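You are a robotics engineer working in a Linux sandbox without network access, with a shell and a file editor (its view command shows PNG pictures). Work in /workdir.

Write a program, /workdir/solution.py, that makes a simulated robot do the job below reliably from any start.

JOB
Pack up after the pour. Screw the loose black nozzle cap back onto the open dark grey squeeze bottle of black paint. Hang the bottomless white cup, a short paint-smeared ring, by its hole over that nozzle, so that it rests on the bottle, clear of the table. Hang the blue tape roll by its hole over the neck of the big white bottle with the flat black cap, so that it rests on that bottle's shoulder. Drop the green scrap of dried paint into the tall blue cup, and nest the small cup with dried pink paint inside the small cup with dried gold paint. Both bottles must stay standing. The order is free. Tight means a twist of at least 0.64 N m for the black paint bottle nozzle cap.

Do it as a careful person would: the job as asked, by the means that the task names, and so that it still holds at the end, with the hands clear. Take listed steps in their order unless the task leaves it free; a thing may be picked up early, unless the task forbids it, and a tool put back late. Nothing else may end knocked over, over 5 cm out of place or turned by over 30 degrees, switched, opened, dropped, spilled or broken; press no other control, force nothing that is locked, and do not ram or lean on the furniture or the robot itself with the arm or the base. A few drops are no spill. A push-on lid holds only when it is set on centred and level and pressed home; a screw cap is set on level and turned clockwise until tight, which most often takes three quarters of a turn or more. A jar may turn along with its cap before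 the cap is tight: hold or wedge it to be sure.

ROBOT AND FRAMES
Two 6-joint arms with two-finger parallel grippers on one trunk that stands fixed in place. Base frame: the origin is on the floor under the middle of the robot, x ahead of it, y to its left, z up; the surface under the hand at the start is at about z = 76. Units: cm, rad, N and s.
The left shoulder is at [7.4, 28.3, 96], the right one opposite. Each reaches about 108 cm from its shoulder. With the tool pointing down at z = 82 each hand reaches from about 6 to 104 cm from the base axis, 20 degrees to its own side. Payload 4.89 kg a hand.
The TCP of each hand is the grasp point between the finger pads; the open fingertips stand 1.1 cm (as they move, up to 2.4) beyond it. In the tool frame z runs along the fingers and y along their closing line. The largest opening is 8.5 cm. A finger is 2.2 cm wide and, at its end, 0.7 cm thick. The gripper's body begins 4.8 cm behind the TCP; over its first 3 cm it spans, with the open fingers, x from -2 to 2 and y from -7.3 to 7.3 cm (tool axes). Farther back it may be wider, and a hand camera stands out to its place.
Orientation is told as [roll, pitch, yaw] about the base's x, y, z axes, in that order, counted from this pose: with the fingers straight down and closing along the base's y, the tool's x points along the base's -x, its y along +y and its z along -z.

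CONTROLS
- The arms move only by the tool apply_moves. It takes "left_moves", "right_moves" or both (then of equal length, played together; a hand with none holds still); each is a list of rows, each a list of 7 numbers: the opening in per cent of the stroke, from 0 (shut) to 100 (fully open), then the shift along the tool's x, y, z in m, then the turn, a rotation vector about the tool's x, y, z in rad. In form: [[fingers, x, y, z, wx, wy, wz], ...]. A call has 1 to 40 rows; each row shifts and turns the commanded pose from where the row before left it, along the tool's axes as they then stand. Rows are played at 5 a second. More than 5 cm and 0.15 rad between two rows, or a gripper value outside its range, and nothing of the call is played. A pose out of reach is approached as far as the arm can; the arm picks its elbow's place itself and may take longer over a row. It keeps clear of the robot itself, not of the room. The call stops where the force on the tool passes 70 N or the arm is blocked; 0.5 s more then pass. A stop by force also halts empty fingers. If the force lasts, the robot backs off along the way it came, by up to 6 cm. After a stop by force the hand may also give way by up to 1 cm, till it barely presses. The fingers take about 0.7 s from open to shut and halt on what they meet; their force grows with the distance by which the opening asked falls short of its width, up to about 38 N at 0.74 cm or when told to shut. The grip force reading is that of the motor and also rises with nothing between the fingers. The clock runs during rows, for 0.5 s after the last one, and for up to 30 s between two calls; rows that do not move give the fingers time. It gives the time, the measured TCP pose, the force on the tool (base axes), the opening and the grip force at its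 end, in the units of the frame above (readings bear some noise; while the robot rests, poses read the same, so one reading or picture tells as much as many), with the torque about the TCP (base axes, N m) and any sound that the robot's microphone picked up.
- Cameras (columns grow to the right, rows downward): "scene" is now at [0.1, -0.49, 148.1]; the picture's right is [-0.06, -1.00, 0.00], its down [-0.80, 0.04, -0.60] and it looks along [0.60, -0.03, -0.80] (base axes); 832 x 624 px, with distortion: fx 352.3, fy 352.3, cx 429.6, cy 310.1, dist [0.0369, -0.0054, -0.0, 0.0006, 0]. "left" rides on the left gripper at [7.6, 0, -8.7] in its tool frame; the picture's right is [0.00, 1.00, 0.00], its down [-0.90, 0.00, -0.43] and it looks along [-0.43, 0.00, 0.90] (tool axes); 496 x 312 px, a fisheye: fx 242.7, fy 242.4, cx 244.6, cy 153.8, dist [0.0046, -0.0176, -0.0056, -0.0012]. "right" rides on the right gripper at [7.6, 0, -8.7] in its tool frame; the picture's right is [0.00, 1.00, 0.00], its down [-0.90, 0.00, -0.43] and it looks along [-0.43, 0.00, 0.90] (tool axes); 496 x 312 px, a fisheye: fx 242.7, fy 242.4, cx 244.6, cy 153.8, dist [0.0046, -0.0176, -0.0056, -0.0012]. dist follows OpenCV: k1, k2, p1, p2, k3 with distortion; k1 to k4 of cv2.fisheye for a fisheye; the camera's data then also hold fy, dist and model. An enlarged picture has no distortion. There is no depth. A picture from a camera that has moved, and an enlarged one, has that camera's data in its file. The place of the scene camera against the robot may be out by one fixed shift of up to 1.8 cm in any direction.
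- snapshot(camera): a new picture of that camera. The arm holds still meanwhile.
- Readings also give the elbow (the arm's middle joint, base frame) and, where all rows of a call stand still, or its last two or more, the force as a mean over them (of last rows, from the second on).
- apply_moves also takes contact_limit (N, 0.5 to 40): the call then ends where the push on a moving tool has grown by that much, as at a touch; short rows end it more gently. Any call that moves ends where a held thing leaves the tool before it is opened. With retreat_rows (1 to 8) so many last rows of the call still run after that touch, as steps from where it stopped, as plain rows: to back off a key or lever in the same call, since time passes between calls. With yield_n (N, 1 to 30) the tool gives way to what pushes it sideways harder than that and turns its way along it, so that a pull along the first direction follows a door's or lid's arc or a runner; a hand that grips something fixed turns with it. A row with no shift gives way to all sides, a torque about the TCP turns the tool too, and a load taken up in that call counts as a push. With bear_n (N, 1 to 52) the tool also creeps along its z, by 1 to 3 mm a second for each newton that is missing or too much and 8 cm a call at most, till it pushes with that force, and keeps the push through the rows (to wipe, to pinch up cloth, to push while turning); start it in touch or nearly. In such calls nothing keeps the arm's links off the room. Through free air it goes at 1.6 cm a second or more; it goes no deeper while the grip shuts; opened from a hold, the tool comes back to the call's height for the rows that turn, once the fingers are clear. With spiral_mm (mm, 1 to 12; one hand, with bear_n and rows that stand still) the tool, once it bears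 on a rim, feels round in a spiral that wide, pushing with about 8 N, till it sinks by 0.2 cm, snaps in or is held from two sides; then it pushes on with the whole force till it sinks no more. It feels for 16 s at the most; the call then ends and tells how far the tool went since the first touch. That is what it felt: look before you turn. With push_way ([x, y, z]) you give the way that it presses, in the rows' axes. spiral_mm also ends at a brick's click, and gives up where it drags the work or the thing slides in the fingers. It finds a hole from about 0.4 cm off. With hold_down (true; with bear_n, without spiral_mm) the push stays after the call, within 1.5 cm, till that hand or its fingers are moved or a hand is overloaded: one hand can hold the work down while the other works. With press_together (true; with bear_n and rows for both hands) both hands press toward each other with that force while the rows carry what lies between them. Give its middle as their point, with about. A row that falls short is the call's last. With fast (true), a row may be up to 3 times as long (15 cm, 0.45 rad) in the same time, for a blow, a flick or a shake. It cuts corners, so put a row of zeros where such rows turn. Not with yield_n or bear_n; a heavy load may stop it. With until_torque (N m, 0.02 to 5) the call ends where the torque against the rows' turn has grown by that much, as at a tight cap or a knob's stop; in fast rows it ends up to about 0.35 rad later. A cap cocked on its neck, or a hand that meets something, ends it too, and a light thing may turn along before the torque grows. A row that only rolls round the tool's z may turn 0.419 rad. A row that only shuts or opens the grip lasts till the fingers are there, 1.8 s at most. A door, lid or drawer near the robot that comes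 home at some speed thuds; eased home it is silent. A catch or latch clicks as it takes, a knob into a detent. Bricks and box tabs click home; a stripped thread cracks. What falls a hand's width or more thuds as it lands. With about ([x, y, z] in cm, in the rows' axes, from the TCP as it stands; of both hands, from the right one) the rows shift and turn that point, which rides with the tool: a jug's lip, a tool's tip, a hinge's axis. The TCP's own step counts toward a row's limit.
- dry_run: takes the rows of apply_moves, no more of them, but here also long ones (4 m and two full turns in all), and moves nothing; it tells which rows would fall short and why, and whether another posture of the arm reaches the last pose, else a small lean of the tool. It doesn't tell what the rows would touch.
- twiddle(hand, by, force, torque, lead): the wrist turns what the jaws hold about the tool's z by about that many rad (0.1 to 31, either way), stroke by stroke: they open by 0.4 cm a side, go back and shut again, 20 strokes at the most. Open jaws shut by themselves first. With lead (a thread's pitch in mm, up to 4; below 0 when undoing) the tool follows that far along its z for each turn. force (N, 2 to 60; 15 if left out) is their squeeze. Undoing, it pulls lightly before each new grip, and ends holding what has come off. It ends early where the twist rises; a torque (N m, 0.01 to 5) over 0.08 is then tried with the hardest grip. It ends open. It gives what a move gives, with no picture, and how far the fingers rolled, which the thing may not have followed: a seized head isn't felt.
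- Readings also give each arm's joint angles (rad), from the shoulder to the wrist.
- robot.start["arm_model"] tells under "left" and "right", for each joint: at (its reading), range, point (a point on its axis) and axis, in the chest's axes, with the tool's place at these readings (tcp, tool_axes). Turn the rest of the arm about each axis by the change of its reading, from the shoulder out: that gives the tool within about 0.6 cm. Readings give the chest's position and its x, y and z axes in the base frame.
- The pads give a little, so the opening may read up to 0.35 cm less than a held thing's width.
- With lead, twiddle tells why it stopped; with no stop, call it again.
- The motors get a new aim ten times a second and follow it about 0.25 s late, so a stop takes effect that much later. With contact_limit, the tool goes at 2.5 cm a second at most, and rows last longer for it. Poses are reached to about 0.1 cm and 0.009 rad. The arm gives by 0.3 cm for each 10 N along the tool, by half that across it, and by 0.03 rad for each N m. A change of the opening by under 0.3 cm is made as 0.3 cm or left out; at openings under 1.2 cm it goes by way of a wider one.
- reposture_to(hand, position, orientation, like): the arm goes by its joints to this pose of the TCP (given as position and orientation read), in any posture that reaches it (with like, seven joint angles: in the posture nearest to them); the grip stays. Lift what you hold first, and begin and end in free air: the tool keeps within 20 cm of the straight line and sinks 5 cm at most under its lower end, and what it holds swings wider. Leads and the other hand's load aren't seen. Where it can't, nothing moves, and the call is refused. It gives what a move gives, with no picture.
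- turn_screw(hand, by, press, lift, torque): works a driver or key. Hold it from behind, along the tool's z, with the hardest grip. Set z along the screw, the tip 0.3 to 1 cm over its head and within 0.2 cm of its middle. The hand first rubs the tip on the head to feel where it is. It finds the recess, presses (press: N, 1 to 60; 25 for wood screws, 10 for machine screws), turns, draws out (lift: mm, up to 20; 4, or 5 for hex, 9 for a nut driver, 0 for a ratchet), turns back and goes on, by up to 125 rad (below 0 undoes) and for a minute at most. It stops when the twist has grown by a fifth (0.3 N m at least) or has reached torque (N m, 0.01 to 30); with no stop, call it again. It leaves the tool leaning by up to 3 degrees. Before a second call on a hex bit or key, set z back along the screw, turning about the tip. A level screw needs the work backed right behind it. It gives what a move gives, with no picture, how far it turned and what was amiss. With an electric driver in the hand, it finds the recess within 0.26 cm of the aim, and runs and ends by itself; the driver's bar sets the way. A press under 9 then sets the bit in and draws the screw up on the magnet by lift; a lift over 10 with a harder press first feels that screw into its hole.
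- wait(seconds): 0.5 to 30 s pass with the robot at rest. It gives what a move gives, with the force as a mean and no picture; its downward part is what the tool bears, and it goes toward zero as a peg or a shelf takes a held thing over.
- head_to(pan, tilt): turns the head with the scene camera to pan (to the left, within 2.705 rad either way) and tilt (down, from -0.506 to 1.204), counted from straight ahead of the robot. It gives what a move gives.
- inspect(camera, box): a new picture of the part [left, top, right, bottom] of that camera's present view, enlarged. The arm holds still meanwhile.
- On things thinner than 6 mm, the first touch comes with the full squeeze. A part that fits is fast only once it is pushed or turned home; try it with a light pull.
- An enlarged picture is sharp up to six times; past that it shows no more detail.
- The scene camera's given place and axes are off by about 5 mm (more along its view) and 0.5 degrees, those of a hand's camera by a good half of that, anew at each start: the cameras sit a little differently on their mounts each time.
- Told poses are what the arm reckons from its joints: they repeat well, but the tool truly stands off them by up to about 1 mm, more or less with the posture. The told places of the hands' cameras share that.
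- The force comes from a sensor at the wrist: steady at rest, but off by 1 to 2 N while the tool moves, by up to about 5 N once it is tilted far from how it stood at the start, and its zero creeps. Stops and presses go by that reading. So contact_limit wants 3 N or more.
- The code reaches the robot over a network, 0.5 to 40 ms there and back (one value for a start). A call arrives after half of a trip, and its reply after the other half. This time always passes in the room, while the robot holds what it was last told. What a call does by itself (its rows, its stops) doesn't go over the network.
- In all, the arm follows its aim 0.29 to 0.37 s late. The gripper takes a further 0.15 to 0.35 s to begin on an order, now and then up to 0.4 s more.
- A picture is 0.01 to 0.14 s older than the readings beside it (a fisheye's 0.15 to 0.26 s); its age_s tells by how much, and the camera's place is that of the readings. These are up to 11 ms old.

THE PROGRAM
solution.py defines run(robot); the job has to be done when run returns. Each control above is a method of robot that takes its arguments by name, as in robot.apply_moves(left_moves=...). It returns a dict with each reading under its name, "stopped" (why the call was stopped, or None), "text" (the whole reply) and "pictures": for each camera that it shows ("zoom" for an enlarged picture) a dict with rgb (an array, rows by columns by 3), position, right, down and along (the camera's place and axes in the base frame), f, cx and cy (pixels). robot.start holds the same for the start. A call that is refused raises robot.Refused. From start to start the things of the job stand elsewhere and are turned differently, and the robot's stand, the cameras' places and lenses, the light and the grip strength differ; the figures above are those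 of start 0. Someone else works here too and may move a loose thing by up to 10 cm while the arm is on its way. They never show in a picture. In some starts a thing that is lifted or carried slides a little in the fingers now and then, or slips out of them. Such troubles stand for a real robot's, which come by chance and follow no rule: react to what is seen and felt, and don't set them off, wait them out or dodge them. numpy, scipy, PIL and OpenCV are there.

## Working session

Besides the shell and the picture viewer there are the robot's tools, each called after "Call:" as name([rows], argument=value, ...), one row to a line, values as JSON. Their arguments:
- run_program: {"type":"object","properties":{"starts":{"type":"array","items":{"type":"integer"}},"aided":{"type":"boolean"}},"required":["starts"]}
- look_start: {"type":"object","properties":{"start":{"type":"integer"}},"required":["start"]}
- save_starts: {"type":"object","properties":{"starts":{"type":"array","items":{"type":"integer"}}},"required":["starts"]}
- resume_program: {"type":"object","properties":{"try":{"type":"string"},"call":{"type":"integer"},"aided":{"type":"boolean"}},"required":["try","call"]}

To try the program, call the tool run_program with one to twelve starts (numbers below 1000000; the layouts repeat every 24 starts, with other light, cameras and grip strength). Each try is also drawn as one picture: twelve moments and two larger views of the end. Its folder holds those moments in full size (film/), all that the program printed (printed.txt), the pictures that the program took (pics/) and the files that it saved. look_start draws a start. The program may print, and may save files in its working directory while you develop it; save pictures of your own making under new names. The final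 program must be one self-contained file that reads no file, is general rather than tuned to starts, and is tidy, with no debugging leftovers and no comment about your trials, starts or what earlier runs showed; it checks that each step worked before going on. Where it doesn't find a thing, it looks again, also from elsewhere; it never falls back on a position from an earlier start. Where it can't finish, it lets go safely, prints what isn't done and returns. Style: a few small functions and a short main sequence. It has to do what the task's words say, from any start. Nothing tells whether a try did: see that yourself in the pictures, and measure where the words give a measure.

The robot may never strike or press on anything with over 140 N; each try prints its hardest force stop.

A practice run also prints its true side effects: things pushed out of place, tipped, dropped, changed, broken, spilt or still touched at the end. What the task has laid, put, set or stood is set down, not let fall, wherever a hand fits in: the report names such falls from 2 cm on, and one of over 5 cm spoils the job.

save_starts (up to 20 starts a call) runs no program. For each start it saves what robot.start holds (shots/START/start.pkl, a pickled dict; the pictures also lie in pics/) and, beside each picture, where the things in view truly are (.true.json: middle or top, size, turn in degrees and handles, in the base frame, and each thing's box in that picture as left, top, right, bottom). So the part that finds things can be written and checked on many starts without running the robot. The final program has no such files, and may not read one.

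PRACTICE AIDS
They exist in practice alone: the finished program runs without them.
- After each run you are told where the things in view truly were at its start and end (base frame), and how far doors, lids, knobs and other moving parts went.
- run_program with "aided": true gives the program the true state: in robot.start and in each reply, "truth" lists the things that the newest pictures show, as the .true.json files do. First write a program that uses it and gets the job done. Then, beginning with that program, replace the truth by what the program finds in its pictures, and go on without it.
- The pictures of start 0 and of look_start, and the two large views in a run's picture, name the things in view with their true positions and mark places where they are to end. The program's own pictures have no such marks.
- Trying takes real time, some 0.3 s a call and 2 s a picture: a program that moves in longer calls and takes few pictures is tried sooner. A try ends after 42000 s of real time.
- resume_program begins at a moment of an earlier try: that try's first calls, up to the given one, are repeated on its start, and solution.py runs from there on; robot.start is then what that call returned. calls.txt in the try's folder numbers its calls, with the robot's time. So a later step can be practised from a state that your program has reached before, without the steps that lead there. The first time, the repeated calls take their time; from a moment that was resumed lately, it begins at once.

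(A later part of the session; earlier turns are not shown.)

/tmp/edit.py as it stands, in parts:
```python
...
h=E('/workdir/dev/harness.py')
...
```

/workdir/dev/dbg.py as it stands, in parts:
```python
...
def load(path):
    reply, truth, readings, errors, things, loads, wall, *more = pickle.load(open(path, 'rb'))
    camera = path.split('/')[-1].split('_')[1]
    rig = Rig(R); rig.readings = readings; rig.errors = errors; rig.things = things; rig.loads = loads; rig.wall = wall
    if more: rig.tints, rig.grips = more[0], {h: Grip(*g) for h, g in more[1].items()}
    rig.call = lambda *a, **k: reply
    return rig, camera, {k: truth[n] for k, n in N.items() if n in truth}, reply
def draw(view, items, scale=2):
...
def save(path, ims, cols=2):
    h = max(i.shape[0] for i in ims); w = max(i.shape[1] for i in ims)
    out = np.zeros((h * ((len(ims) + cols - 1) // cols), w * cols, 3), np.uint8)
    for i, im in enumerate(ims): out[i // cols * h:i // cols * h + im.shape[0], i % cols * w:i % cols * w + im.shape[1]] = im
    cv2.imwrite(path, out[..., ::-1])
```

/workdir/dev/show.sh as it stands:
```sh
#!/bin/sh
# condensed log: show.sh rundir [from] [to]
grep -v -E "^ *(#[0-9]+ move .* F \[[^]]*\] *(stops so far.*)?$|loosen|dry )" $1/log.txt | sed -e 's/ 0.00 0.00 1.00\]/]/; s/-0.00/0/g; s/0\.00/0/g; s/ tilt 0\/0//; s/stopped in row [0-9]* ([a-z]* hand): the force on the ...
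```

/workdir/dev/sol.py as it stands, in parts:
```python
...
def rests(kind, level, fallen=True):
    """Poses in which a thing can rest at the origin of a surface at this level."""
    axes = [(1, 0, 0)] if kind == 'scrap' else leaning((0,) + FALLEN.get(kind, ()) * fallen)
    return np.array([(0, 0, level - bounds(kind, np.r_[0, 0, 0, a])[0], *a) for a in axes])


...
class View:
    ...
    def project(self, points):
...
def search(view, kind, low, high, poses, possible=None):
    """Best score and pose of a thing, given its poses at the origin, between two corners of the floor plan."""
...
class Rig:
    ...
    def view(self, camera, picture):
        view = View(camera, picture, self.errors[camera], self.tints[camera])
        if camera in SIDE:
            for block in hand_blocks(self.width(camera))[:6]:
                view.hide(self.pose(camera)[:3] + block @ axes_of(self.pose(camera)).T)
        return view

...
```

```bash
cd /workdir && python3 dev/story.py 'runs/023_*' 'runs/024_*' 'runs/020_*' 'runs/018_*' | cut -c1-420
```

```text
== runs/018_start10 real 1035 cpu 64 robot 928.1
   cap#19 screw_on#20 deliver#39 DROP put_down#68 put_down#91 put_down#114 put_down#137 put_down#160 put_down#183 FAIL
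   scrap#191 !fingers missed scrap !stopped in row 3 (left hand): held~s now the measured one !stopped in row 3 (left hand): held~s now the measured one deliver#258 DROP !no hand has room or reach !no hand has room or reach !no hand has room or reach FAIL
   pink#288 deliver#300 DROP deliver#322 OK
   tape#334 deliver#346 DROP !could not get round tape !could not get round tape !could not get round tape !could not get round tape !could not get round tape !could not get round tape FAIL
== runs/018_start11 real 927 cpu 64 robot 783.0
   cap#19 screw_on#20 deliver#39 DROP put_down#64 !lost sight of cap put_down#102 screw_on#111 deliver#130 OK
   scrap#149 deliver#160 DROP deliver#184 !scrap is not seen in fingers deliver#206 OK
   pink#218 deliver#230 DROP put_down#264 put_down#286 deliver#310 OK
   tape#322 deliver#334 DROP deliver#356 OK
   ring#367 deliver#384 !stopped in row 7 (left hand): held~s now the measured one put_down#388 deliver#409 !stopped in row 20 (left hand): hel~s now the measured one !fingers missed ring !no hand has room or reach !no hand has room or reach !no hand has room or reach !no hand has room or reach FAIL
== runs/018_start12 real 504 cpu 45 robot 451.0
   cap#19 screw_on#20 deliver#39 DROP put_down#74 !stopped in row 12 (left hand): hel~s now the measured one !no hand has room or reach !no hand has room or reach !no hand has room or reach !no hand has room or reach !no hand has room or reach FAIL
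   scrap#132 !stopped in row 3 (left hand): held~s now the measured one !stopped in row 3 (left hand): held~s now the measured one deliver#181 DROP deliver#205 OK
   pink#217 deliver#229 DROP !lost sight of pink !right hand fell short !right hand fell short
== runs/018_start13 real 723 cpu 39 robot 602.3
   cap#19 screw_on#20 deliver#39 DROP screw_on#54 deliver#73 OK
   scrap#93 deliver#104 DROP deliver#128 OK
   pink#140 deliver#152 DROP !fingers missed pink !fingers missed pink !fingers missed pink !lost sight of pink !fingers missed pink !fingers missed pink FAIL
   tape#283 deliver#295 DROP FAIL
   ring#316 deliver#327 DROP OK
== runs/020_start14 real 466 cpu 19 robot 283.8
== runs/020_start15 real 727 cpu 35 robot 459.0
   cap#19 screw_on#20 !lost sight of black screw_on#36 deliver#55 OK
   ring#155 deliver#166 !ring would not go down put_down#198 deliver#220 !lost sight of cap put_down#243 deliver#265 OK
== runs/020_start16 real 463 cpu 19 robot 290.3
== runs/020_start17 real 510 cpu 23 robot 318.9
   ring#139 !stopped in row 4 (left hand): held~s now the measured one deliver#168 OK
== runs/020_start18 real 489 cpu 23 robot 309.9
   ring#128 deliver#139 !stopped in row 6 (left hand): held~s now the measured one deliver#159 OK
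== runs/020_start19 real 447 cpu 20 robot 282.0
   ring#128 deliver#139 !stopped in row 9 (left hand): held~s now the measured one OK
== runs/020_start20 real 490 cpu 22 robot 312.4
   ring#128 !stopped in row 4 (left hand): held~s now the measured one deliver#163 OK
== runs/020_start21 real 471 cpu 21 robot 294.9
== runs/020_start22 real 563 cpu 51 robot 381.3
   cap#19 screw_on#20 deliver#39 !stopped in row 10 (left hand): hel~s now the measured one !no hand has room or reach nudge#53 !no hand has room or reach nudge#63 !no hand has room or reach nudge#77 !no hand has room or reach nudge#91 !no hand has room or reach nudge#105 !no hand has room or reach nudge#119 !no hand has room or reach nudge#133 !no hand has room or reach nudge#147 FAIL
== runs/020_start23 real 425 cpu 19 robot 277.5
== runs/020_start24 real 439 cpu 20 robot 278.1
== runs/020_start25 real 82 cpu 14 robot 44.0
== runs/023_start26 real 1342 cpu 143 robot 857.5
   cap#20 screw_on#21 deliver#40 DROP @(-4.7,5.2,106.0,t0)WRONG[-14.94 -77.08 -27.04]t85 !could not get round cap @(-4.7,5.2,106.0,t0)WRONG[9.84 10.17 -27.55]t83 !no hand has room or reach nudge#124 !no hand has room or reach @(-4.7,5.2,106.0,t0)WRONG[-14.96 -77.71 -27.57]t85 !no hand has room or reach nudge#181 @(-4.7,5.2,106.0,t0)WRONG[9.66 9.86 -27.65]t83 !no hand has room or reach nudge#207 !no hand has room or r
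   scrap#407 deliver#418 DROP @(9.3,8.8,76.6,t175) !no hand has room or reach nudge#433 !no hand has room or reach @(9.3,8.8,76.6,t175) !no hand has room or reach nudge#440 !no hand has room or reach @(9.3,8.8,76.6,t175) !no hand has room or reach nudge#447 !no hand has room or reach @(9.3,8.8,76.6,t175) !no hand has room or reach nudge#454 !no hand has room or reach @(9.3,8.8,76.6,t175) !no hand has room or reach nu
   pink#486 deliver#498 DROP @(-10.8,-8.9,79.0,t0) deliver#523 OK
   tape#535 deliver#557 DROP @(-12.1,-34.7,77.2,t0) deliver#580 OK
== runs/023_start27 real 888 cpu 54 robot 542.2
   cap#20 screw_on#21 deliver#48 DROP @(10.1,11.0,77.6,t127) !no hand has room or reach nudge#64 !no hand has room or reach @(10.1,11.0,77.6,t127) !no hand has room or reach nudge#69 !no hand has room or reach @(10.1,11.0,77.6,t127) !no hand has room or reach nudge#74 !no hand has room or reach @(10.1,11.0,77.6,t127) !no hand has room or reach nudge#79 !no hand has room or reach @(10.1,11.0,77.6,t127) !no hand has ro
   scrap#102 deliver#114 DROP @(-5.5,13.7,76.6,t175) !no hand has room or reach nudge#129 @(-5.5,13.7,76.6,t175) !no hand has room or reach nudge#141 @(-5.5,13.7,76.6,t175) !no hand has room or reach nudge#153 @(-5.5,13.7,76.6,t175) !no hand has room or reach nudge#165 @(-5.5,13.7,76.6,t175) !no hand has room or reach nudge#177 @(-5.5,13.7,76.6,t175) !no hand has room or reach nudge#189 @(-5.5,13.7,76.6,t175) !no han
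   pink#222 deliver#240 DROP deliver#262 OK
   tape#274 deliver#286 DROP @(-2.1,-37.8,77.2,t0) deliver#309 OK
== runs/023_start28 real 1377 cpu 73 robot 824.2
   cap#20 screw_on#21 deliver#40 DROP @(-11.2,2.1,77.6,t127)WRONG[-10.26 -59.37 -0.01]t114 !could not get round cap @(-11.2,2.1,77.6,t127) put_down#112 @(-10.7,25.8,78.3,t0) screw_on#122 deliver#141 OK
   scrap#160 deliver#171 DROP @(-12.9,14.2,76.6,t0) deliver#196 OK
   pink#208 deliver#220 DROP @(3.1,-11.9,78.6,t81) !no hand has room or reach nudge#235 @(3.1,-11.9,78.6,t81) !no hand has room or reach nudge#247 @(3.1,-11.9,78.6,t81) !no hand has room or reach nudge#259 @(3.1,-11.9,78.6,t81) !no hand has room or reach nudge#271 @(3.1,-11.9,78.6,t81) !no hand has room or reach nudge#283 @(3.1,-11.9,78.6,t81) !no hand has room or reach nudge#295 @(3.1,-11.9,78.6,t81) !no hand has ro
   tape#328 deliver#340 DROP OK
   ring#351 deliver#362 DROP @(4.8,-10.0,77.9,t0) !no hand has room or reach nudge#377 !no hand has room or reach @(4.8,-10.0,77.9,t0) !could not get round ring @(4.9,-10.2,77.9,t0) deliver#452 OK
== runs/023_start29 real 2407 cpu 169 robot 1461.3
   cap#20 screw_on#21 deliver#40 DROP @(-5.6,33.2,77.6,t127) put_down#66 @(-10.4,30.2,78.3,t0) screw_on#90 !no hand has room or reach put_down#137 @(-11.6,31.9,78.3,t0) screw_on#161 !no hand has room or reach put_down#207 @(-10.2,31.8,78.3,t0) screw_on#231 !no hand has room or reach put_down#289 @(-10.9,32.1,78.3,t0) screw_on#313 !no hand has room or reach put_down#359 @(-10.9,32.0,78.3,t0) screw_on#383 !no hand has 
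   scrap#589 !stopped in row 4 (left hand): held~s now the measured one @(-11.7,11.4,76.6,t0) deliver#620 DROP @(-10.6,6.4,76.6,t175) deliver#645 OK
   pink#657 deliver#669 DROP @(-20.6,-19.6,78.5,t14)WRONG[15.95 -16.72 1.56]t169 !could not get round pink @(-20.6,-19.5,78.5,t14)WRONG[5.83 -6.32 -0.15]t84 !lost sight of pink @(-20.6,-19.5,78.5,t14)WRONG[14.95 -14.21 0.14]t81 !lost sight of pink @(-20.6,-19.4,78.5,t14)WRONG[16.32 -15.60 1.48]t78 !could not get round pink @(-20.6,-19.4,78.5,t14)WRONG[14.09 -18.23 0.82]t101 !could not get round pink @(-20.6,-19.3,78.
   tape#987 deliver#999 DROP @(-3.2,-33.7,77.2,t0) deliver#1022 OK
== runs/023_start30 real 1762 cpu 121 robot 1078.1
   cap#20 screw_on#21 deliver#40 DROP @(-6.0,9.7,78.3,t0) screw_on#56 deliver#75 OK
   scrap#94 deliver#105 DROP @(-15.5,7.9,76.6,t0) deliver#130 OK
   pink#142 deliver#154 DROP @(-20.7,-27.3,75.6,t85)WRONG[10.71 5.42 3.04]t81 !lost sight of pink @(-21.6,-27.1,72.8,t74)WRONG[6.86 6.48 6.02]t83 !lost sight of pink @(0.1,-52.9,2.6,t80)WRONG[-10.10 31.01 76.02]t81 !lost sight of pink @(0.1,-52.9,2.6,t80)WRONG[-10.07 31.01 76.02]t81 !lost sight of pink @(0.1,-52.9,2.6,t80)WRONG[-6.11 16.44 76.02]t81 !could not get round pink @(0.1,-52.9,2.6,t80)WRONG[-10.13 31.00 76.
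   tape#359 deliver#371 DROP @(-14.2,-71.0,77.2,t0) deliver#399 OK
   ring#410 deliver#427 DROP @(17.1,-17.3,79.7,t98) put_down#453 !right hand fell short @(-6.6,-103.9,79.5,t98)WRONG[39.09 101.55 0.53]t106 !lost sight of ring @(-6.6,-103.9,79.5,t98)WRONG[-6.94 50.84 -4.43]t94 !lost sight of ring @(-6.6,-103.9,79.5,t98)WRONG[39.22 101.61 0.34]t106 !lost sight of ring @(-6.6,-103.9,79.5,t98)WRONG[40.16 103.53 0.83]t108 !could not get round ring @(-6.6,-103.9,79.5,t98)WRONG[36.67 103.
== runs/023_start31 real 1001 cpu 77 robot 605.8
   cap#20 screw_on#21 deliver#40 DROP @(5.9,2.6,77.6,t127) !no hand has room or reach nudge#60 !no hand has room or reach @(5.9,2.6,77.6,t127)WRONG[-27.35 38.56 0.17]t113 !no hand has room or reach nudge#92 @(5.9,2.6,77.6,t127) !no hand has room or reach nudge#110 !no hand has room or reach @(5.9,2.6,77.6,t127) !no hand has room or reach nudge#120 !no hand has room or reach @(5.9,2.6,77.6,t127) !no hand has room or r
   scrap#164 deliver#175 DROP @(8.2,19.6,76.6,t175) !no hand has room or reach nudge#192 !no hand has room or reach @(8.2,19.6,76.6,t175) !no hand has room or reach nudge#202 !no hand has room or reach @(8.2,19.6,76.6,t175) !no hand has room or reach nudge#212 !no hand has room or reach @(8.2,19.6,76.6,t175) !no hand has room or reach nudge#222 !no hand has room or reach @(8.2,19.6,76.6,t175) !no hand has room or rea
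   pink#267 deliver#285 DROP @(-9.9,-8.6,78.6,t80) deliver#308 !lost sight of gold put_down#313 @(-10.9,27.5,79.0,t0) deliver#337 OK
   tape#349 deliver#361 DROP @(-5.3,-39.2,77.2,t0) deliver#384 OK
== runs/023_start32 real 1713 cpu 110 robot 1108.7
   cap#20 screw_on#21 deliver#40 DROP @(-1.1,28.6,78.3,t0) screw_on#56 deliver#75 OK
   scrap#94 deliver#105 DROP @(-4.8,-2.3,76.6,t178) !no hand has room or reach nudge#120 @(-4.8,-2.3,76.6,t178) !no hand has room or reach nudge#132 @(-4.8,-2.3,76.6,t178) !no hand has room or reach nudge#144 @(-4.8,-2.3,76.6,t178) !no hand has room or reach nudge#156 @(-4.8,-2.3,76.6,t178) !no hand has room or reach nudge#168 @(-4.8,-2.3,76.6,t178) !no hand has room or reach nudge#180 @(-4.8,-2.3,76.6,t178) !no hand
   pink#213 deliver#225 DROP @(-3.5,-11.8,78.6,t80) !lost sight of pink @(-3.5,-11.8,78.6,t80) put_down#264 @(-9.9,-5.3,78.6,t80) put_down#286 @(-10.2,-7.3,78.6,t81) put_down#308 @(-10.0,-5.2,78.6,t81) put_down#330 @(-8.6,-7.5,78.6,t80) put_down#352 @(-9.7,-5.4,78.6,t80) put_down#374 @(-8.4,-7.6,78.6,t80) put_down#396 FAIL
   tape#405 deliver#423 DROP @(-1.3,-39.0,77.2,t0) deliver#446 OK
   ring#457 deliver#468 DROP @(18.6,-2.3,79.8,t98)WRONG[17.98 -5.78 0.82]t105 !lost sight of ring @(18.6,-2.3,79.8,t98)WRONG[-39.63 57.23 -1.57]t104 !lost sight of ring @(18.6,-2.3,79.8,t98)WRONG[18.34 -5.98 0.18]t105 !could not get round ring @(18.6,-2.3,79.8,t98)WRONG[13.13 0.93 0.32]t104 !could not get round ring @(18.6,-2.3,79.8,t98) !no hand has room or reach nudge#585 !ring can be neither taken nor push~ither t
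== runs/023_start33 real 1323 cpu 76 robot 852.9
   cap#20 screw_on#21 deliver#40 DROP @(-1.3,30.7,78.3,t0) screw_on#56 deliver#75 OK
   scrap#94 deliver#105 DROP @(-8.1,16.5,76.6,t175) deliver#130 OK
   pink#142 deliver#154 DROP @(-6.7,-7.3,78.5,t81) put_down#179 @(-8.9,-6.9,78.5,t81) put_down#201 @(-8.7,-6.8,78.5,t81) put_down#223 @(-8.8,-6.9,78.5,t81)WRONG[-0.42 -0.06 1.18]t168 !fingers missed pink @(-8.8,-6.9,78.5,t81) !could not get round pink @(-8.8,-6.9,78.5,t81) !lost sight of pink @(-8.8,-6.9,78.5,t81) !lost sight of pink @(-8.8,-6.9,78.5,t81) !could not get round pink FAIL
   tape#396 deliver#408 DROP @(-3.9,-36.6,77.2,t0) deliver#431 OK
   ring#442 deliver#453 DROP @(7.2,-14.6,77.9,t0) !no hand has room or reach nudge#464 !no hand has room or reach @(7.2,-14.6,77.9,t0) !no hand has room or reach nudge#469 !no hand has room or reach @(7.2,-14.6,77.9,t0) !no hand has room or reach nudge#474 !no hand has room or reach @(7.2,-14.6,77.9,t0)WRONG[-0.68 0.01 1.11]t99 !no hand has room or reach nudge#479 !no hand has room or reach @(7.2,-14.6,77.9,t0)WRONG[
== runs/024_start34 real 501 cpu 23 robot 318.2
   scrap#59 !stopped in row 2 (left hand): held~s now the measured one put_down#72 @(-10.8,24.1,76.6,t0) deliver#96 OK
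== runs/024_start35 real 480 cpu 24 robot 305.4
   ring#129 !lost sight of ring @(45.5,-6.1,86.8,t0) deliver#154 OK
== runs/024_start36 real 445 cpu 20 robot 279.6
== runs/024_start37 real 455 cpu 22 robot 291.7
== runs/024_start38 real 467 cpu 21 robot 294.7
== runs/024_start39 real 433 cpu 20 robot 277.1
== runs/024_start40 real 500 cpu 21 robot 298.2
== runs/024_start41 real 608 cpu 49 robot 379.2
   ring#135 deliver#146 !stopped in row 15 (left hand): hel~s now the measured one @(7.6,-1.3,77.9,t180) !no hand has room or reach nudge#154 !no hand has room or reach @(7.6,-1.3,77.9,t180) !no hand has room or reach nudge#159 !no hand has room or reach @(7.6,-1.3,77.9,t180) !no hand has room or reach nudge#164 !no hand has room or reach @(7.6,-1.3,77.9,t180) !no hand has room or reach nudge#169 !no hand has room or
== runs/024_start42 real 727 cpu 40 robot 470.6
   cap#20 screw_on#21 deliver#40 screw_on#59 deliver#88 !lost sight of black put_down#93 !stopped in row 5 (left hand): held~s now the measured one screw_on#101 !no hand has room or reach put_down#129 !stopped in row 16 (left hand): for~s now the measured one put_down#133 !stopped in row 7 (left hand): forc~s now the measured one @(0.0,0.0,97.9,t0)WRONG[1.27 3.28 -19.37]t91 !stopped in row 13 (left hand): for~s now t
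== runs/024_start43 real 463 cpu 20 robot 280.7
== runs/024_start44 real 501 cpu 20 robot 298.1
== runs/024_start45 real 464 cpu 21 robot 288.5
```

View /workdir/start0/pics/000_scene.png

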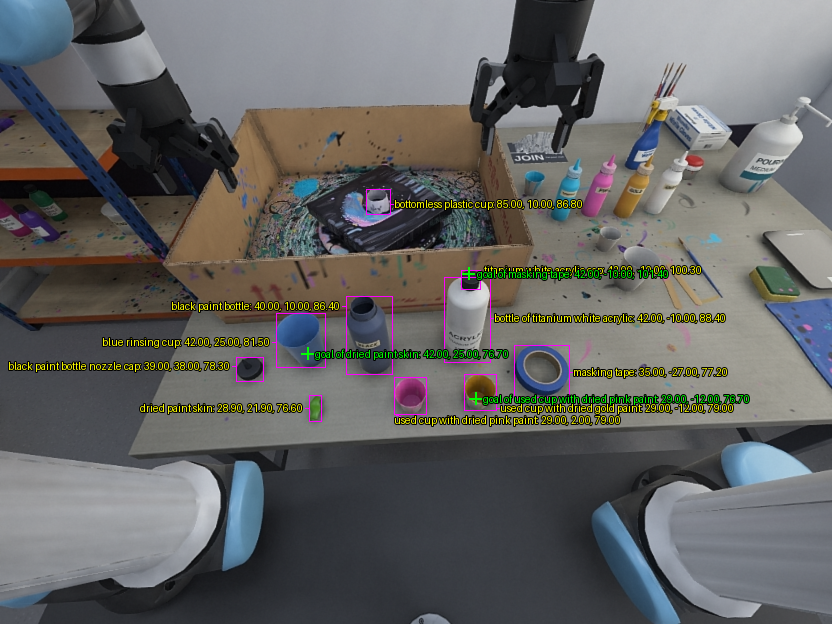

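```bash
cd /workdir && cat dev/x_scrap.py; ls runs | head -3; grep -l "RES" runs/*/log.txt; cat dev/t_nudge.py; ls runs/024_start34 | head -80
```

```text
def run(robot):
    rig = Rig(robot); rig.call('head_to', pan=0, tilt=0.9); rig.park(*SIDE); rig.look('scene')
    g = np.random.default_rng(int(robot.start['pictures']['scene']['rgb'].astype(int).sum()))
    home = None
    for i in range(18):
        t = _T[_N['scrap']]; c = np.array(t['centre']); yaw = np.radians(t['yaw'])
        if home is None: home = c.copy()
        margin = (-0.08, 0.02, 0.15)[i % 3]; slow = i // 3 % 2
        off = g.uniform(-0.4, 0.4), g.uniform(-0.15, 0.15), g.normal(0, 0.06)
        y = (yaw + off[2]) % np.pi - np.pi / 2 
        y = y if y < 0.7 else y - np.pi
        pose = np.r_[c[:2], TABLE + margin + tips(4.2), 0, 0, y]
        pose[:3] += axes_of(pose) @ [off[0], off[1], 0]
        rig.opening['left'] = 6.6
        try:
            rig.move('left', [pose + 8 * LIFT]); rig.move('left', [pose], 4, 0.5)
            if slow:
                rig.opening['left'] = 3.9
                r = rig.call('apply_moves', left_moves=[[w / 8.5 * 100] + [0] * 6 for w in (5.6, 5.1, 4.7, 4.3, 3.9, 3.9)])
            else:
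                rig.opening['left'] = 3.9
                r = rig.call('apply_moves', left_moves=[[3.9 / 8.5 * 100] + [0] * 6] * 2)
            s = f"m {margin} slow {slow} off {off[0]:.2f} tilt {t['tilt']} rise {rig.pose('left')[2] - pose[2]:.2f} w {rig.width('left')} g {r['left_gripper_force']} Fz {r['left_wrist_force'][2]} {(r['stopped'] or '')[30:75]}"
            try: rig.move('left', [pose + 6 * LIFT], step=2); s += ' up ' + str(rig.readings['left_gripper_force'])
            except Trouble as e: s += ' LOST'
            _say('RES', s)
            put = np.r_[home[:2], pose[2] + (0.3 if i != 8 else 9), 0, 0 if i != 8 else 0.7, -1.5 + g.uniform(-0.6, 0.6)]
            rig.move('left', [put + 5 * LIFT, put])
        except Trouble as e: _say('RES', 'trouble', e)
        rig.fingers('left', 6.6); rig.move('left', [np.r_[home[:2], 90, 0, 0, -1.5]]); rig.look('left')
018_start10
018_start11
018_start12
runs/025_start27/log.txt
runs/025_start33/log.txt
runs/026_start33/log.txt
runs/026_start46/log.txt
runs/027_start33/log.txt
runs/027_start46/log.txt
import sys; sys.path.insert(0,'/workdir/dev')
from dbg import *
import time
f=sorted(glob.glob('/workdir/runs/018_start11/c*_scene_overview.pkl'))[-1]
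rig,cam,T,reply=load(f)
base={k:v.copy() for k,v in rig.things.items()}
rig.reaches=lambda *a: True; rig.route=lambda h,g:[g]; rig.fingers=lambda *a: None; rig.park=lambda *a: None; rig.travel=lambda *a: None
moves=[]
rig.move=lambda h,p,*a,**k: moves.append(p[-1]) or True
g=np.random.default_rng(1)
P=lambda x,y,z: np.array([x,y,z,0,0,1.])
for kind,centre in (('ring',(52,0)),('cap',(47,8)),('scrap',(48,13)),('pink',(39,-17)),('tape',(48,-25))):
    things={k:base[k] for k in ('black','white','blue','gold')}
    if kind in('cap','scrap'): things.update(pink=P(39,-8,79),tape=P(45,-37,77.2))
    if kind=='pink': things.update(tape=P(45,-37,77.2))
    res=[]
    while len(res)<30:
        rs=rests(kind,TABLE); tilt=np.round(rs[:,5],2); t=g.choice(np.unique(tilt)); pose=rs[g.choice(np.flatnonzero(tilt==t))].copy()
        pose[:2]=centre+g.normal(0,8,2)
        if kind=='scrap': a=g.uniform(0,6.3); pose[3:5]=np.cos(a),np.sin(a)
        rig.things=dict(things)
        def clear(p): return rig.gaps(surface(kind,p)).min()>-(0.8 if abs(p[0]-52)+abs(p[1]-15)<9 else 0) and 31<p[0]<rig.wall-2
        if not clear(pose): continue
        path=[pose[:2].round()]
        for n in range(6):
            rig.things=dict(things,**{kind:pose})
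            try: rig.choose(SIDE,*grasps(kind,pose,PITCHES),GRIPS[kind].wide,pose,TABLE); res.append(n); break
            except Cramped: pass
            moves.clear()
            try: nudge(rig,kind)
            except Trouble: res.append('X'); print(kind,'stuck',path,pose[3:].round(1)); break
            d=(moves[1]-moves[0])[:3]; d=d-1.4*unit(d); rig.things=dict(things)
            for s in range(10):
                if clear(pose+np.r_[d/10,0,0,0]): pose=pose+np.r_[d/10,0,0,0]
            path.append(pose[:2].round())
        else: res.append('L'); print(kind,'loop',path,pose[3:].round(1))
    print(kind,''.join(map(str,res)),flush=True)
c004_scene_face_table.pkl
c005_scene_overview.pkl
c006_scene_calibrate.pkl
c008_left_calibrate.pkl
c010_left_calibrate.pkl
c012_left_calibrate.pkl
c015_right_calibrate.pkl
c017_right_calibrate.pkl
c019_right_calibrate.pkl
c021_scene_overview.pkl
c024_right_approach.pkl
c026_right_approach.pkl
c028_right_approach.pkl
c033_left_approach.pkl
c035_left_approach.pkl
c037_left_approach.pkl
c043_left_see_load.pkl
c058_scene_overview.pkl
c059_scene_arrived.pkl
c060_scene_overview.pkl
c063_left_approach.pkl
c065_left_approach.pkl
c067_left_approach.pkl
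c081_scene_overview.pkl
c083_left_arrived.pkl
c085_scene_overview.pkl
c086_scene_confirm.pkl
c089_left_approach.pkl
c091_left_approach.pkl
c093_left_approach.pkl
c099_left_see_load.pkl
c106_scene_overview.pkl
c108_left_arrived.pkl
c110_scene_overview.pkl
c113_right_approach.pkl
c115_right_approach.pkl
c117_right_approach.pkl
c123_right_see_load.pkl
c130_scene_overview.pkl
c132_right_arrived.pkl
c134_scene_overview.pkl
c137_right_approach.pkl
c139_right_approach.pkl
c141_right_approach.pkl
c147_right_see_load.pkl
c154_scene_overview.pkl
c155_scene_arrived.pkl
c156_scene_overview.pkl
c159_left_approach.pkl
c161_left_approach.pkl
c163_left_approach.pkl
c169_left_see_load.pkl
c176_scene_overview.pkl
c177_scene_arrived.pkl
calls.txt
film
film.png
log.txt
pics
printed.txt
solution.py
```

```bash
cd /workdir && sh dev/show.sh runs/024_start34 | sed -n '/^bring (scrap)/,/^bring (pink)/p' | head -70; python3 - <<'EOF'
import sys; sys.path.insert(0,'dev')
from dbg import *
ims=[]
for f in ('c063_left_approach','c065_left_approach','c067_left_approach','c099_left_see_load'):
    rig,cam,T,r=load(f'runs/024_start34/{f}.pkl'); ims.append(r['pictures'][cam]['rgb'])
save('/tmp/a.png',ims)
EOF
```

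```text
bring (scrap) #59 t=136
  survey ((scrap)) #59 t=136
    hunt scrap (0.57,[38.88 17.28 76.65 1.00 0.06 0]) ERR [-0.02 0.38 0.05] tilt 90/0
    TRUE scrap rel -11.3 11.9 z 76.6 tilt 0 found ERR [-0.02 0.38 0.05] tilt 90/0
  pick (scrap) #60 t=136
    approach (scrap,(left,right),(-60,-45,-37,-30,-22,-15,0,15)) #60 t=136
      choose (left,[38.88 17.28 78.27 0 0 -1.51]) room [2.44] wall 62.12
      track scrap 1 (0.58,[39.06 17.03 76.65 1.00 0.04 0]) ERR [0.16 0.13 0.05] tilt 90/0
      track scrap 1 (0.57,[38.99 17.11 76.65 1.00 0.07 0]) ERR [0.09 0.21 0.05] tilt 90/0
      track scrap 1 (0.57,[39.03 17.13 76.65 1.00 0.08 0]) ERR [0.13 0.23 0.05] tilt 90/0
      -> left
    #69 fingers left [39.07 17.19 78.41 0 0 -1.52] w 4.16 5.4 F [-0.4, -1.1, 2.0] 
    #70 move left [39.05 17.18 79.92 0 0 -1.52] w 4.13 8.7 F [-0.3, -0.9, 0.7] stopped in row 2 (left hand): the held thing left the tool;  stopped in row 2 (left hand): 
    !! pick Trouble('stopped in row 2 (left hand): the held thing left the tool; the commanded pose is now the measured one')
  free_hands () #70 t=150
    put_down (left) #72 t=153
      choose (left,[39.07 29.12 78.42 0 0 0]) room [5.65] wall 62.12
      #75 move left [39.10 29.10 78.61 0 0 0] w 4.13 6.8 F [-0.2, -0.5, 0.6] TOUCH
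      let_go (left) #75 t=160
        #76 fingers left [39.10 29.10 78.61 0 0.01 0] w 5.44 0.1 F [-0.2, -0.1, 0.2] 
    #78 fingers left [39.06 29.09 86.67 0 0.01 0] w 7.44 0.1 F [-0.9, -0.5, 0.4] 
  arrived (scrap) #80 t=172
    -> False
  survey ((scrap)) #83 t=176
    hunt scrap (0.54,[39.13 29.18 76.65 -0.03 -1.00 0]) ERR [-0.27 0.08 0.05] tilt 90/0
    track scrap 1.5 (0.57,[39.07 29.10 76.65 -0.03 -1.00 0]) ERR [-0.33 0 0.05] tilt 90/0
    confirm scrap (0.57,[39.07 29.10 76.65 -0.03 -1.00 0]) ERR [-0.33 0 0.05] tilt 90/0
    TRUE scrap rel -10.8 24.1 z 76.6 tilt 0 found ERR [-0.33 0 0.05] tilt 90/0
  pick (scrap) #86 t=180
    approach (scrap,(left,right),(-60,-45,-37,-30,-22,-15,0,15)) #86 t=180
      choose (left,[39.07 29.10 78.27 0 0 -0.03]) room [5.59] wall 62.12
      track scrap 1 (0.57,[39.13 29.10 76.65 0.01 -1.00 0]) ERR [-0.27 0 0.05] tilt 90/0
      track scrap 1 (0.57,[39.18 29.22 76.65 0.02 -1.00 0]) ERR [-0.22 0.12 0.05] tilt 90/0
      track scrap 1 (0.57,[39.12 29.21 76.65 0.02 -1.00 0]) ERR [-0.28 0.11 0.05] tilt 90/0
      -> left
    #95 fingers left [39.16 29.22 78.42 0 0 -0.03] w 4.08 7.4 F [-0.2, 0.0, 2.9] 
    -> left
  deliver (left) #96 t=194
    choose (left,[52.20 20.04 88.27 0 0 -0.26]) room [3.97] wall 62.12
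    see_load (left) #98 t=198
      track scrap 1 (0.55,[56.40 18.91 94.58 0.20 0.98 0]) ERR [0.10 0.01 -0.42] tilt 90/3
      held [-0.46 0.02 1.77 0.06 1.00 0] ERR [0.10 0.01 -0.42] tilt 90/3
    track blue 1 (0.70,[52.07 20.12 81.50]) ERR [0.07 0.12 0]
    let_go (left) #102 t=204
      #103 fingers left [51.60 20.22 88.31 0 0 -0.26] w 5.41 0.0 F [-1.1, -1.0, 0.5] 
  arrived (scrap) #104 t=207
    -> True
  -> True
bring (pink) #108 t=215
```

View /tmp/a.png

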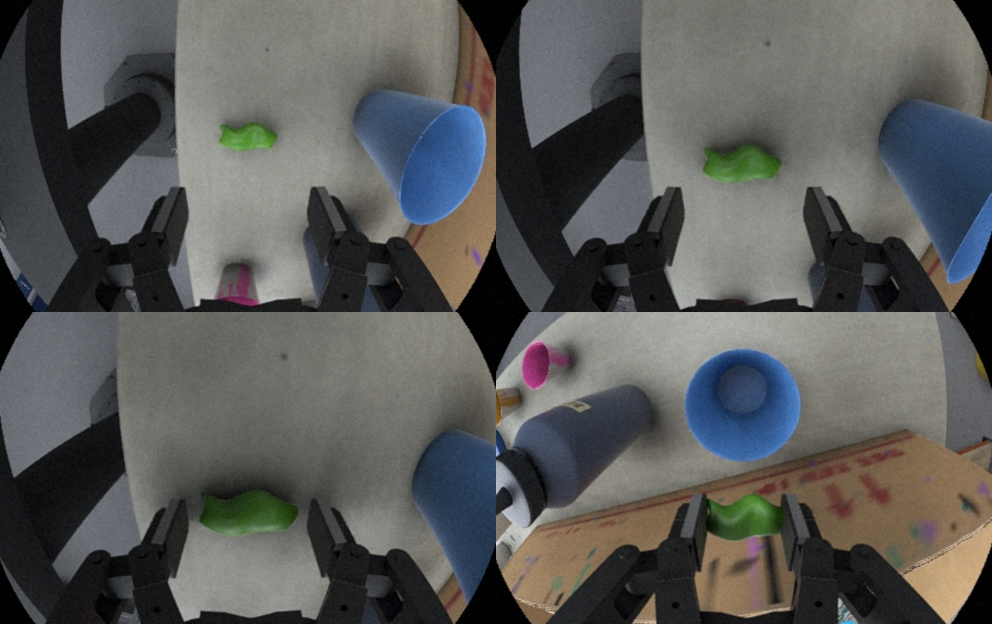

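```bash
cd /workdir && sh dev/show.sh runs/023_start32 1 2000 | sed -n '/^bring (ring)/,$p' | sed -n '28,90p'; ls runs/023_start32 | awk -F_ '{n=substr($1,2)+0; if(n>468 && n<500) print}' | tr '\n' ' '
```

```text
    confirm ring (0.19,[49.54 19.09 77.88 0 0 -1.00]) ERR [-19.36 16.29 -1.92] tilt 180/98
    hunt ring (0.22,[27.67 45.66 78.99 0.97 0.20 -0.16]) ERR [-41.23 42.86 -0.81] tilt 99/98
    track ring 1.5 (0.22,[26.06 46.41 79.01 -0.93 0.33 -0.16]) ERR [-42.84 43.61 -0.79] tilt 99/98
    confirm ring (0.22,[26.06 46.41 79.01 -0.93 0.33 -0.16]) ERR [-42.84 43.61 -0.79] tilt 99/98
    hunt ring (0.32,[86.28 -2.28 79.47 -0.77 -0.62 -0.16]) ERR [17.38 -5.08 -0.33] tilt 99/98
    track ring 1.5 (0.32,[86.63 -2.68 79.45 -0.77 -0.62 -0.16]) ERR [17.73 -5.48 -0.35] tilt 99/98
    confirm ring (0.39,[86.88 -2.98 80.62 -0.83 -0.49 -0.26]) ERR [17.98 -5.78 0.82] tilt 105/98
    TRUE ring rel 18.6 -2.3 z 79.8 tilt 98 found ERR [17.98 -5.78 0.82] tilt 105/98
  pick (ring) #483 t=878
    approach (ring,(left,right),(-60,-45,-37,-30,-22,-15,0,15)) #483 t=878
      choose (right,[86.88 -2.98 80.63 0 -0.26 0.53]) room [2.43] wall 61.88
      track ring 1.5 (0.06,[86.61 -0.43 80.54 0.98 -0.14 -0.16]) ERR [17.71 -3.23 0.74] tilt 99/98
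      !! approach Trouble('lost sight of the ring')
    !! pick Trouble('lost sight of the ring')
  free_hands () #488 t=894
    #490 fingers right [84.61 -4.18 90.29 0.01 -0.26 0.53] w 8.47 0.1 F [-0.2, -1.1, -0.4] 
  arrived (ring) #492 t=905
    track ring 2.1 (0.09,[48.90 5.11 96.00]) ERR [-20 2.31 16.20] tilt 0/98
    track ring 2 (0.13,[48.19 5.03 96.70 -0.34 0.01 0.94]) ERR [-20.71 2.23 16.90] tilt 20/98
    -> False
  survey ((ring)) #494 t=905
    hunt ring (0.25,[29.34 61.15 78.98 -0.97 0.18 -0.16]) ERR [-39.56 58.35 -0.82] tilt 99/98
    track ring 1.5 (0.14,[28.75 59.97 78.98 -0.97 0.21 -0.16]) ERR [-40.15 57.17 -0.82] tilt 99/98
    confirm ring (0.40,[29.27 60.03 78.23 -0.96 0.12 -0.24]) ERR [-39.63 57.23 -1.57] tilt 104/98
    TRUE ring rel 18.6 -2.3 z 79.8 tilt 98 found ERR [-39.63 57.23 -1.57] tilt 104/98
  pick (ring) #496 t=905
    approach (ring,(left,right),(-60,-45,-37,-30,-22,-15,0,15)) #496 t=905
      choose (left,[29.27 60.03 78.28 0 0 -0.13]) room [26.83] wall 61.88
      track ring 1.5 (0.24,[29.73 59.87 78.20 0 0.99 -0.16]) ERR [-39.17 57.07 -1.60] tilt 99/98
      choose (left,[29.64 60.17 79.56 0 0.79 1.57]) room [24.68] wall 61.88
      track ring 1.5 (0.20,[29.72 59.12 79.43 0.98 0.08 -0.16]) ERR [-39.18 56.32 -0.37] tilt 99/98
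      !! approach Trouble('lost sight of the ring')
    !! pick Trouble('lost sight of the ring')
  free_hands () #504 t=917
    #506 fingers left [29.73 67.26 86.65 0 0.78 1.57] w 8.51 0.0 F [-0.9, -0.1, 1.0] 
  arrived (ring) #508 t=929
    track ring 2.1 (0.09,[48.89 5.02 96.00]) ERR [-20.01 2.22 16.20] tilt 0/98
    track ring 2 (0.13,[47.62 4.60 96.70 0.34 0.07 0.94]) ERR [-21.28 1.80 16.90] tilt 20/98
    -> False
  survey ((ring)) #510 t=929
    hunt ring (0.16,[49.59 18.89 77.88 0 0 -1.00]) ERR [-19.31 16.09 -1.92] tilt 180/98
    track ring 1.5 (0.20,[49.58 19.08 77.88 0 0 -1.00]) ERR [-19.32 16.28 -1.92] tilt 180/98
    confirm ring (0.20,[49.58 19.08 77.88 0 0 -1.00]) ERR [-19.32 16.28 -1.92] tilt 180/98
    hunt ring (0.15,[37.50 -16.13 77.88 0 0 -1.00]) ERR [-31.40 -18.93 -1.92] tilt 180/98
    track ring 1.5 (0.11,[37.10 -16.18 77.88]) ERR [-31.80 -18.98 -1.92] tilt 0/98
    confirm ring (0.11,[37.10 -16.18 77.88]) ERR [-31.80 -18.98 -1.92] tilt 0/98
    hunt ring (0.34,[81.74 3.90 79.50 -0.90 -0.41 -0.16]) ERR [12.84 1.10 -0.30] tilt 99/98
    track ring 1.5 (0.33,[83.36 3.88 79.50 -0.85 -0.51 -0.16]) ERR [14.46 1.08 -0.30] tilt 99/98
    confirm ring (0.33,[83.36 3.88 79.50 -0.85 -0.51 -0.16]) ERR [14.46 1.08 -0.30] tilt 99/98
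    hunt ring (0.35,[85.46 -0.36 79.47 -0.76 -0.63 -0.16]) ERR [16.56 -3.16 -0.33] tilt 99/98
    track ring 1.5 (0.30,[86.26 -2.17 79.46 -0.77 -0.62 -0.16]) ERR [17.36 -4.97 -0.34] tilt 99/98
    confirm ring (0.37,[87.24 -3.18 79.98 -0.83 -0.50 -0.25]) ERR [18.34 -5.98 0.18] tilt 105/98
    TRUE ring rel 18.6 -2.3 z 79.8 tilt 98 found ERR [18.34 -5.98 0.18] tilt 105/98
  pick (ring) #517 t=936
    approach (ring,(left,right),(-60,-45,-37,-30,-22,-15,0,15)) #517 t=936
      choose (right,[87.24 -3.19 79.99 0 -0.26 0.54]) room [2.30] wall 61.88
      track ring 1.5 (0.07,[89.18 -3.04 79.98 -0.83 -0.50 -0.25]) ERR [20.28 -5.84 0.18] tilt 105/98
      choose (right,[88.96 -3.19 82.53 0 -0.38 0.73]) room [2.76] wall 61.88
      track ring 1.5 (0.31,[88.59 -1.78 82.47 -0.58 -0.51 -0.64]) ERR [19.69 -4.58 2.67] tilt 130/98
      choose (right,[88.58 -1.80 82.53 0 -0.38 0.72]) room [2.65] wall 61.88
      track ring 1.5 (0.20,[89.73 -4.19 82.47 -0.57 -0.52 -0.64]) ERR [20.83 -6.99 2.67] tilt 130/98
      choose (right,[90.75 -4.86 81.90 0 -0.38 0.73]) room [2.32] wall 61.88
      track ring 1.5 (0.23,[90.19 -3.09 81.86 -0.60 -0.54 -0.59]) ERR [21.29 -5.89 2.06] tilt 126/98
c476_scene_overview.pkl c477_scene_arrived.pkl c478_scene_overview.pkl c479_scene_confirm.pkl c480_scene_confirm.pkl c482_left_close_views.pkl c483_left_confirm.pkl c487_right_approach.pkl c493_scene_overview.pkl c494_scene_arrived.pkl c495_scene_overview.pkl c496_scene_confirm.pkl c499_left_approach.pkl 
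```

```bash
cd /workdir && python3 - <<'EOF'
import sys,pickle; sys.path.insert(0,'dev')
from dbg import *
ims=[]
for f in ('c478_scene_overview','c482_left_close_views','c483_left_confirm','c496_scene_confirm'):
    r=pickle.load(open(f'runs/023_start32/{f}.pkl','rb'))[0]; im=list(r['pictures'].values())[0]['rgb']; ims.append(cv2.resize(im,(744,int(744*im.shape[0]/im.shape[1]))))
save('/tmp/a.png',ims)
EOF
```

```text
(no output)
```

View /tmp/a.png

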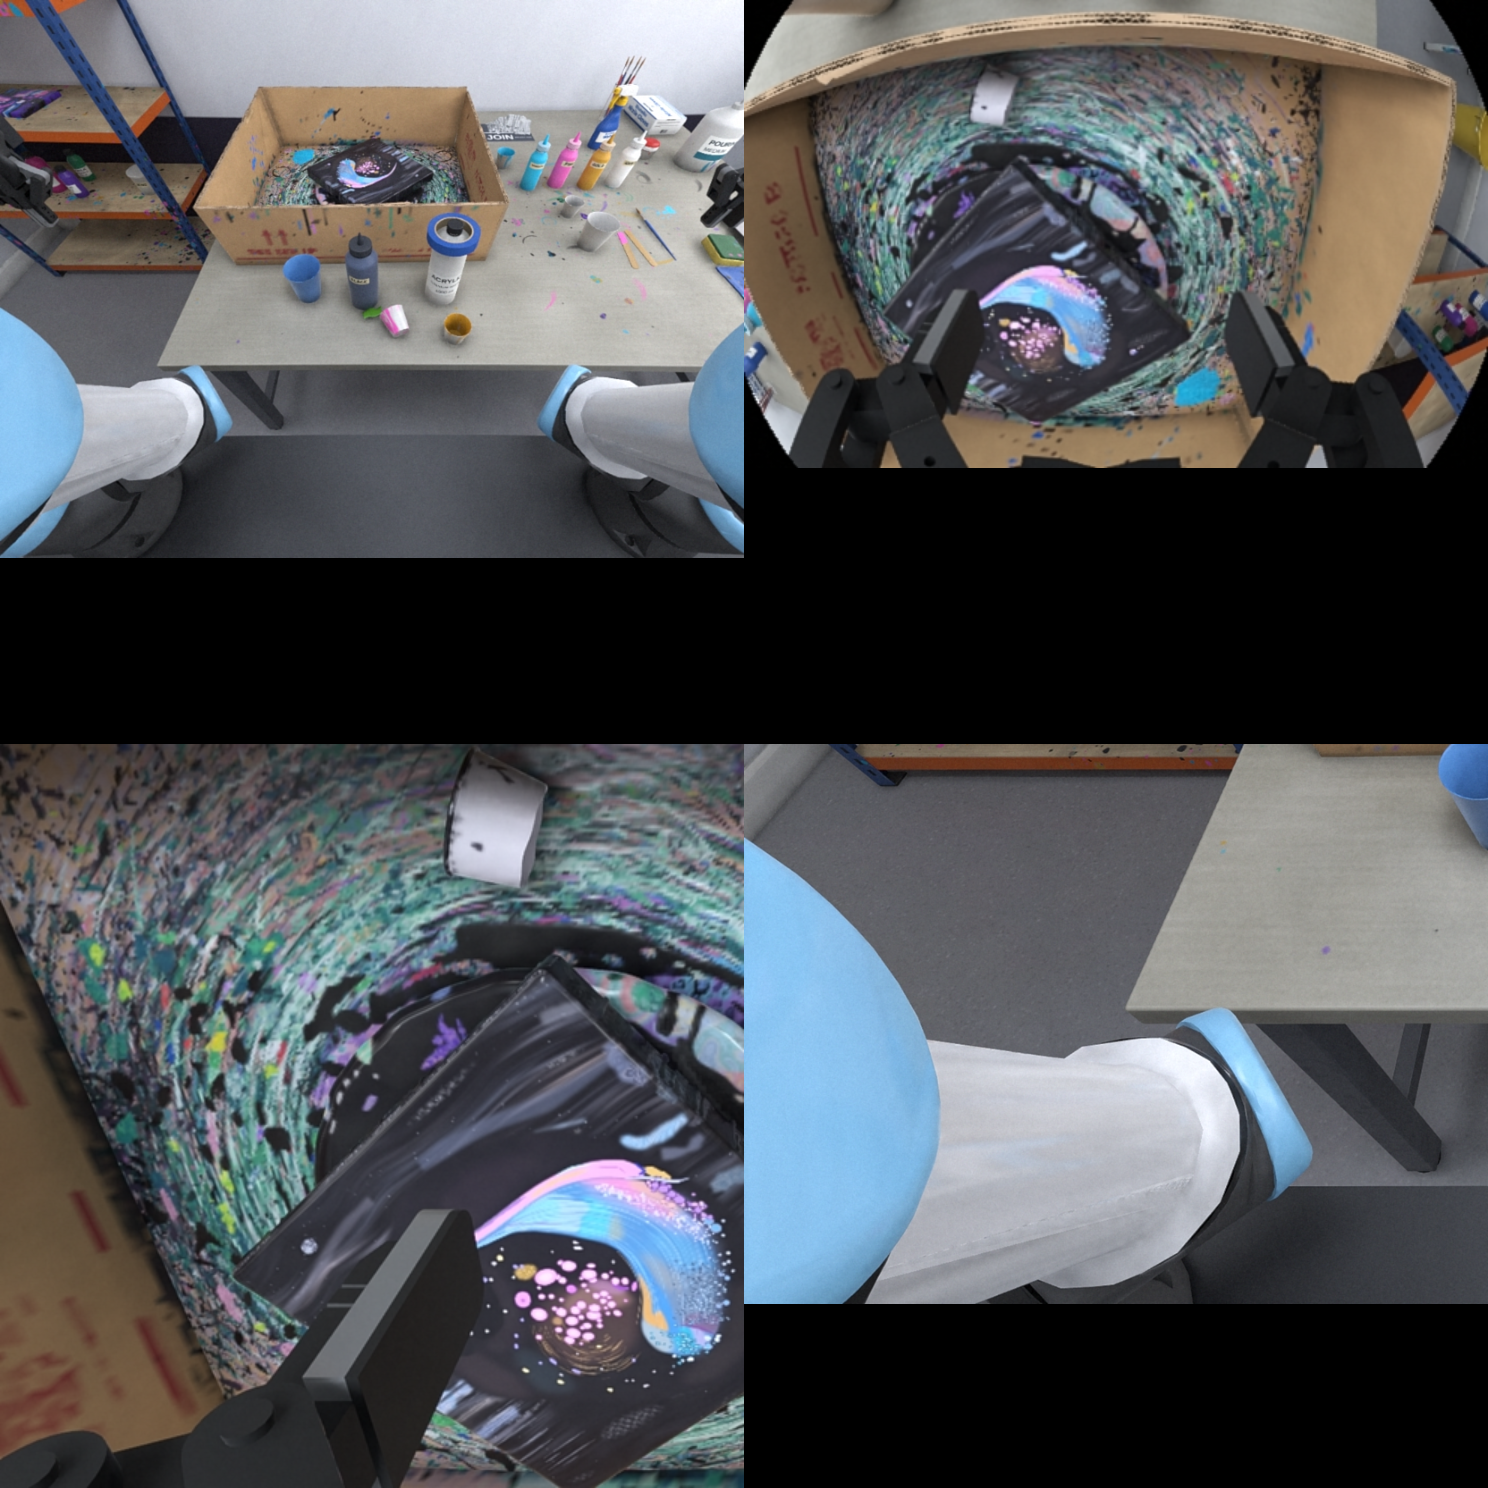

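```bash
cd /workdir && cat > /tmp/t.py <<'EOF'
import sys,pickle; sys.path.insert(0,'dev')
from dbg import *
import time
for f in ('023_start32/c482_left_close_views',):
    d=pickle.load(open(f'runs/{f}.pkl','rb')); print(len(d))
    rig,cam,T,r=load(f'runs/{f}.pkl'); v=rig.view(cam,r['pictures'][cam]); t=T['ring']; print(t, rig.tints, rig.wall)
    c=np.array(t['centre'])
    for lv in (76.5,76.8):
        print(search(v,'ring',c[:2]-1,c[:2]+1,rests('ring',lv)))
    m=search(v,'ring',c[:2]-1,c[:2]+1,rests('ring',76.5))
    u,w=v.project(m[1][:3]); print(v.colour[int(w)-6:int(w)+7:3,int(u)])
    t0=time.time(); h=search(v,'ring',(rig.wall + 3, -35), (rig.wall + 35, 45),rests('ring',76.5)); print(h,time.time()-t0)
    save('/tmp/a.png',[draw(v,[('ring',m[1],(255,0,0)),('ring',h[1],(255,255,0))],3)],1)
EOF
python3 /tmp/t.py
```

```text
9
{'name': 'bottomless plastic cup', 'centre': [68.9, 2.8, 79.8], 'size': [6.7, 6.7, 3.9], 'yaw': 12.0, 'tilt': 98, 'foot_top_z': [75.5, 84.0]} {'scene': array([-0.02000149,  0.01972436]), 'left': array([-0.03622306,  0.02049927]), 'right': array([-0.02911392,  0.01398249])} 61.875
(np.float64(0.42004016041755676), array([68.7731417 ,  2.98020865, 79.48587482,  0.35465834,  0.92181653,
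       -0.15643447]))
(np.float64(0.4006311297416687), array([68.74949147,  3.07132627, 79.78587482,  0.35637361,  0.92115477,
       -0.15643447]))
[[0.03622293 0.04683399 0.3295126 ]
 [0.03153944 0.04724693 0.39076042]
 [0.02721405 0.05296803 0.4324212 ]
 [0.0276022  0.0539155  0.4767332 ]
 [0.02348423 0.0487752  0.49066925]]
(np.float64(0.3325366675853729), array([84.42622361,  6.81196938, 79.46652874, -0.76280184, -0.62742459,
       -0.15643447])) 0.576446533203125
```

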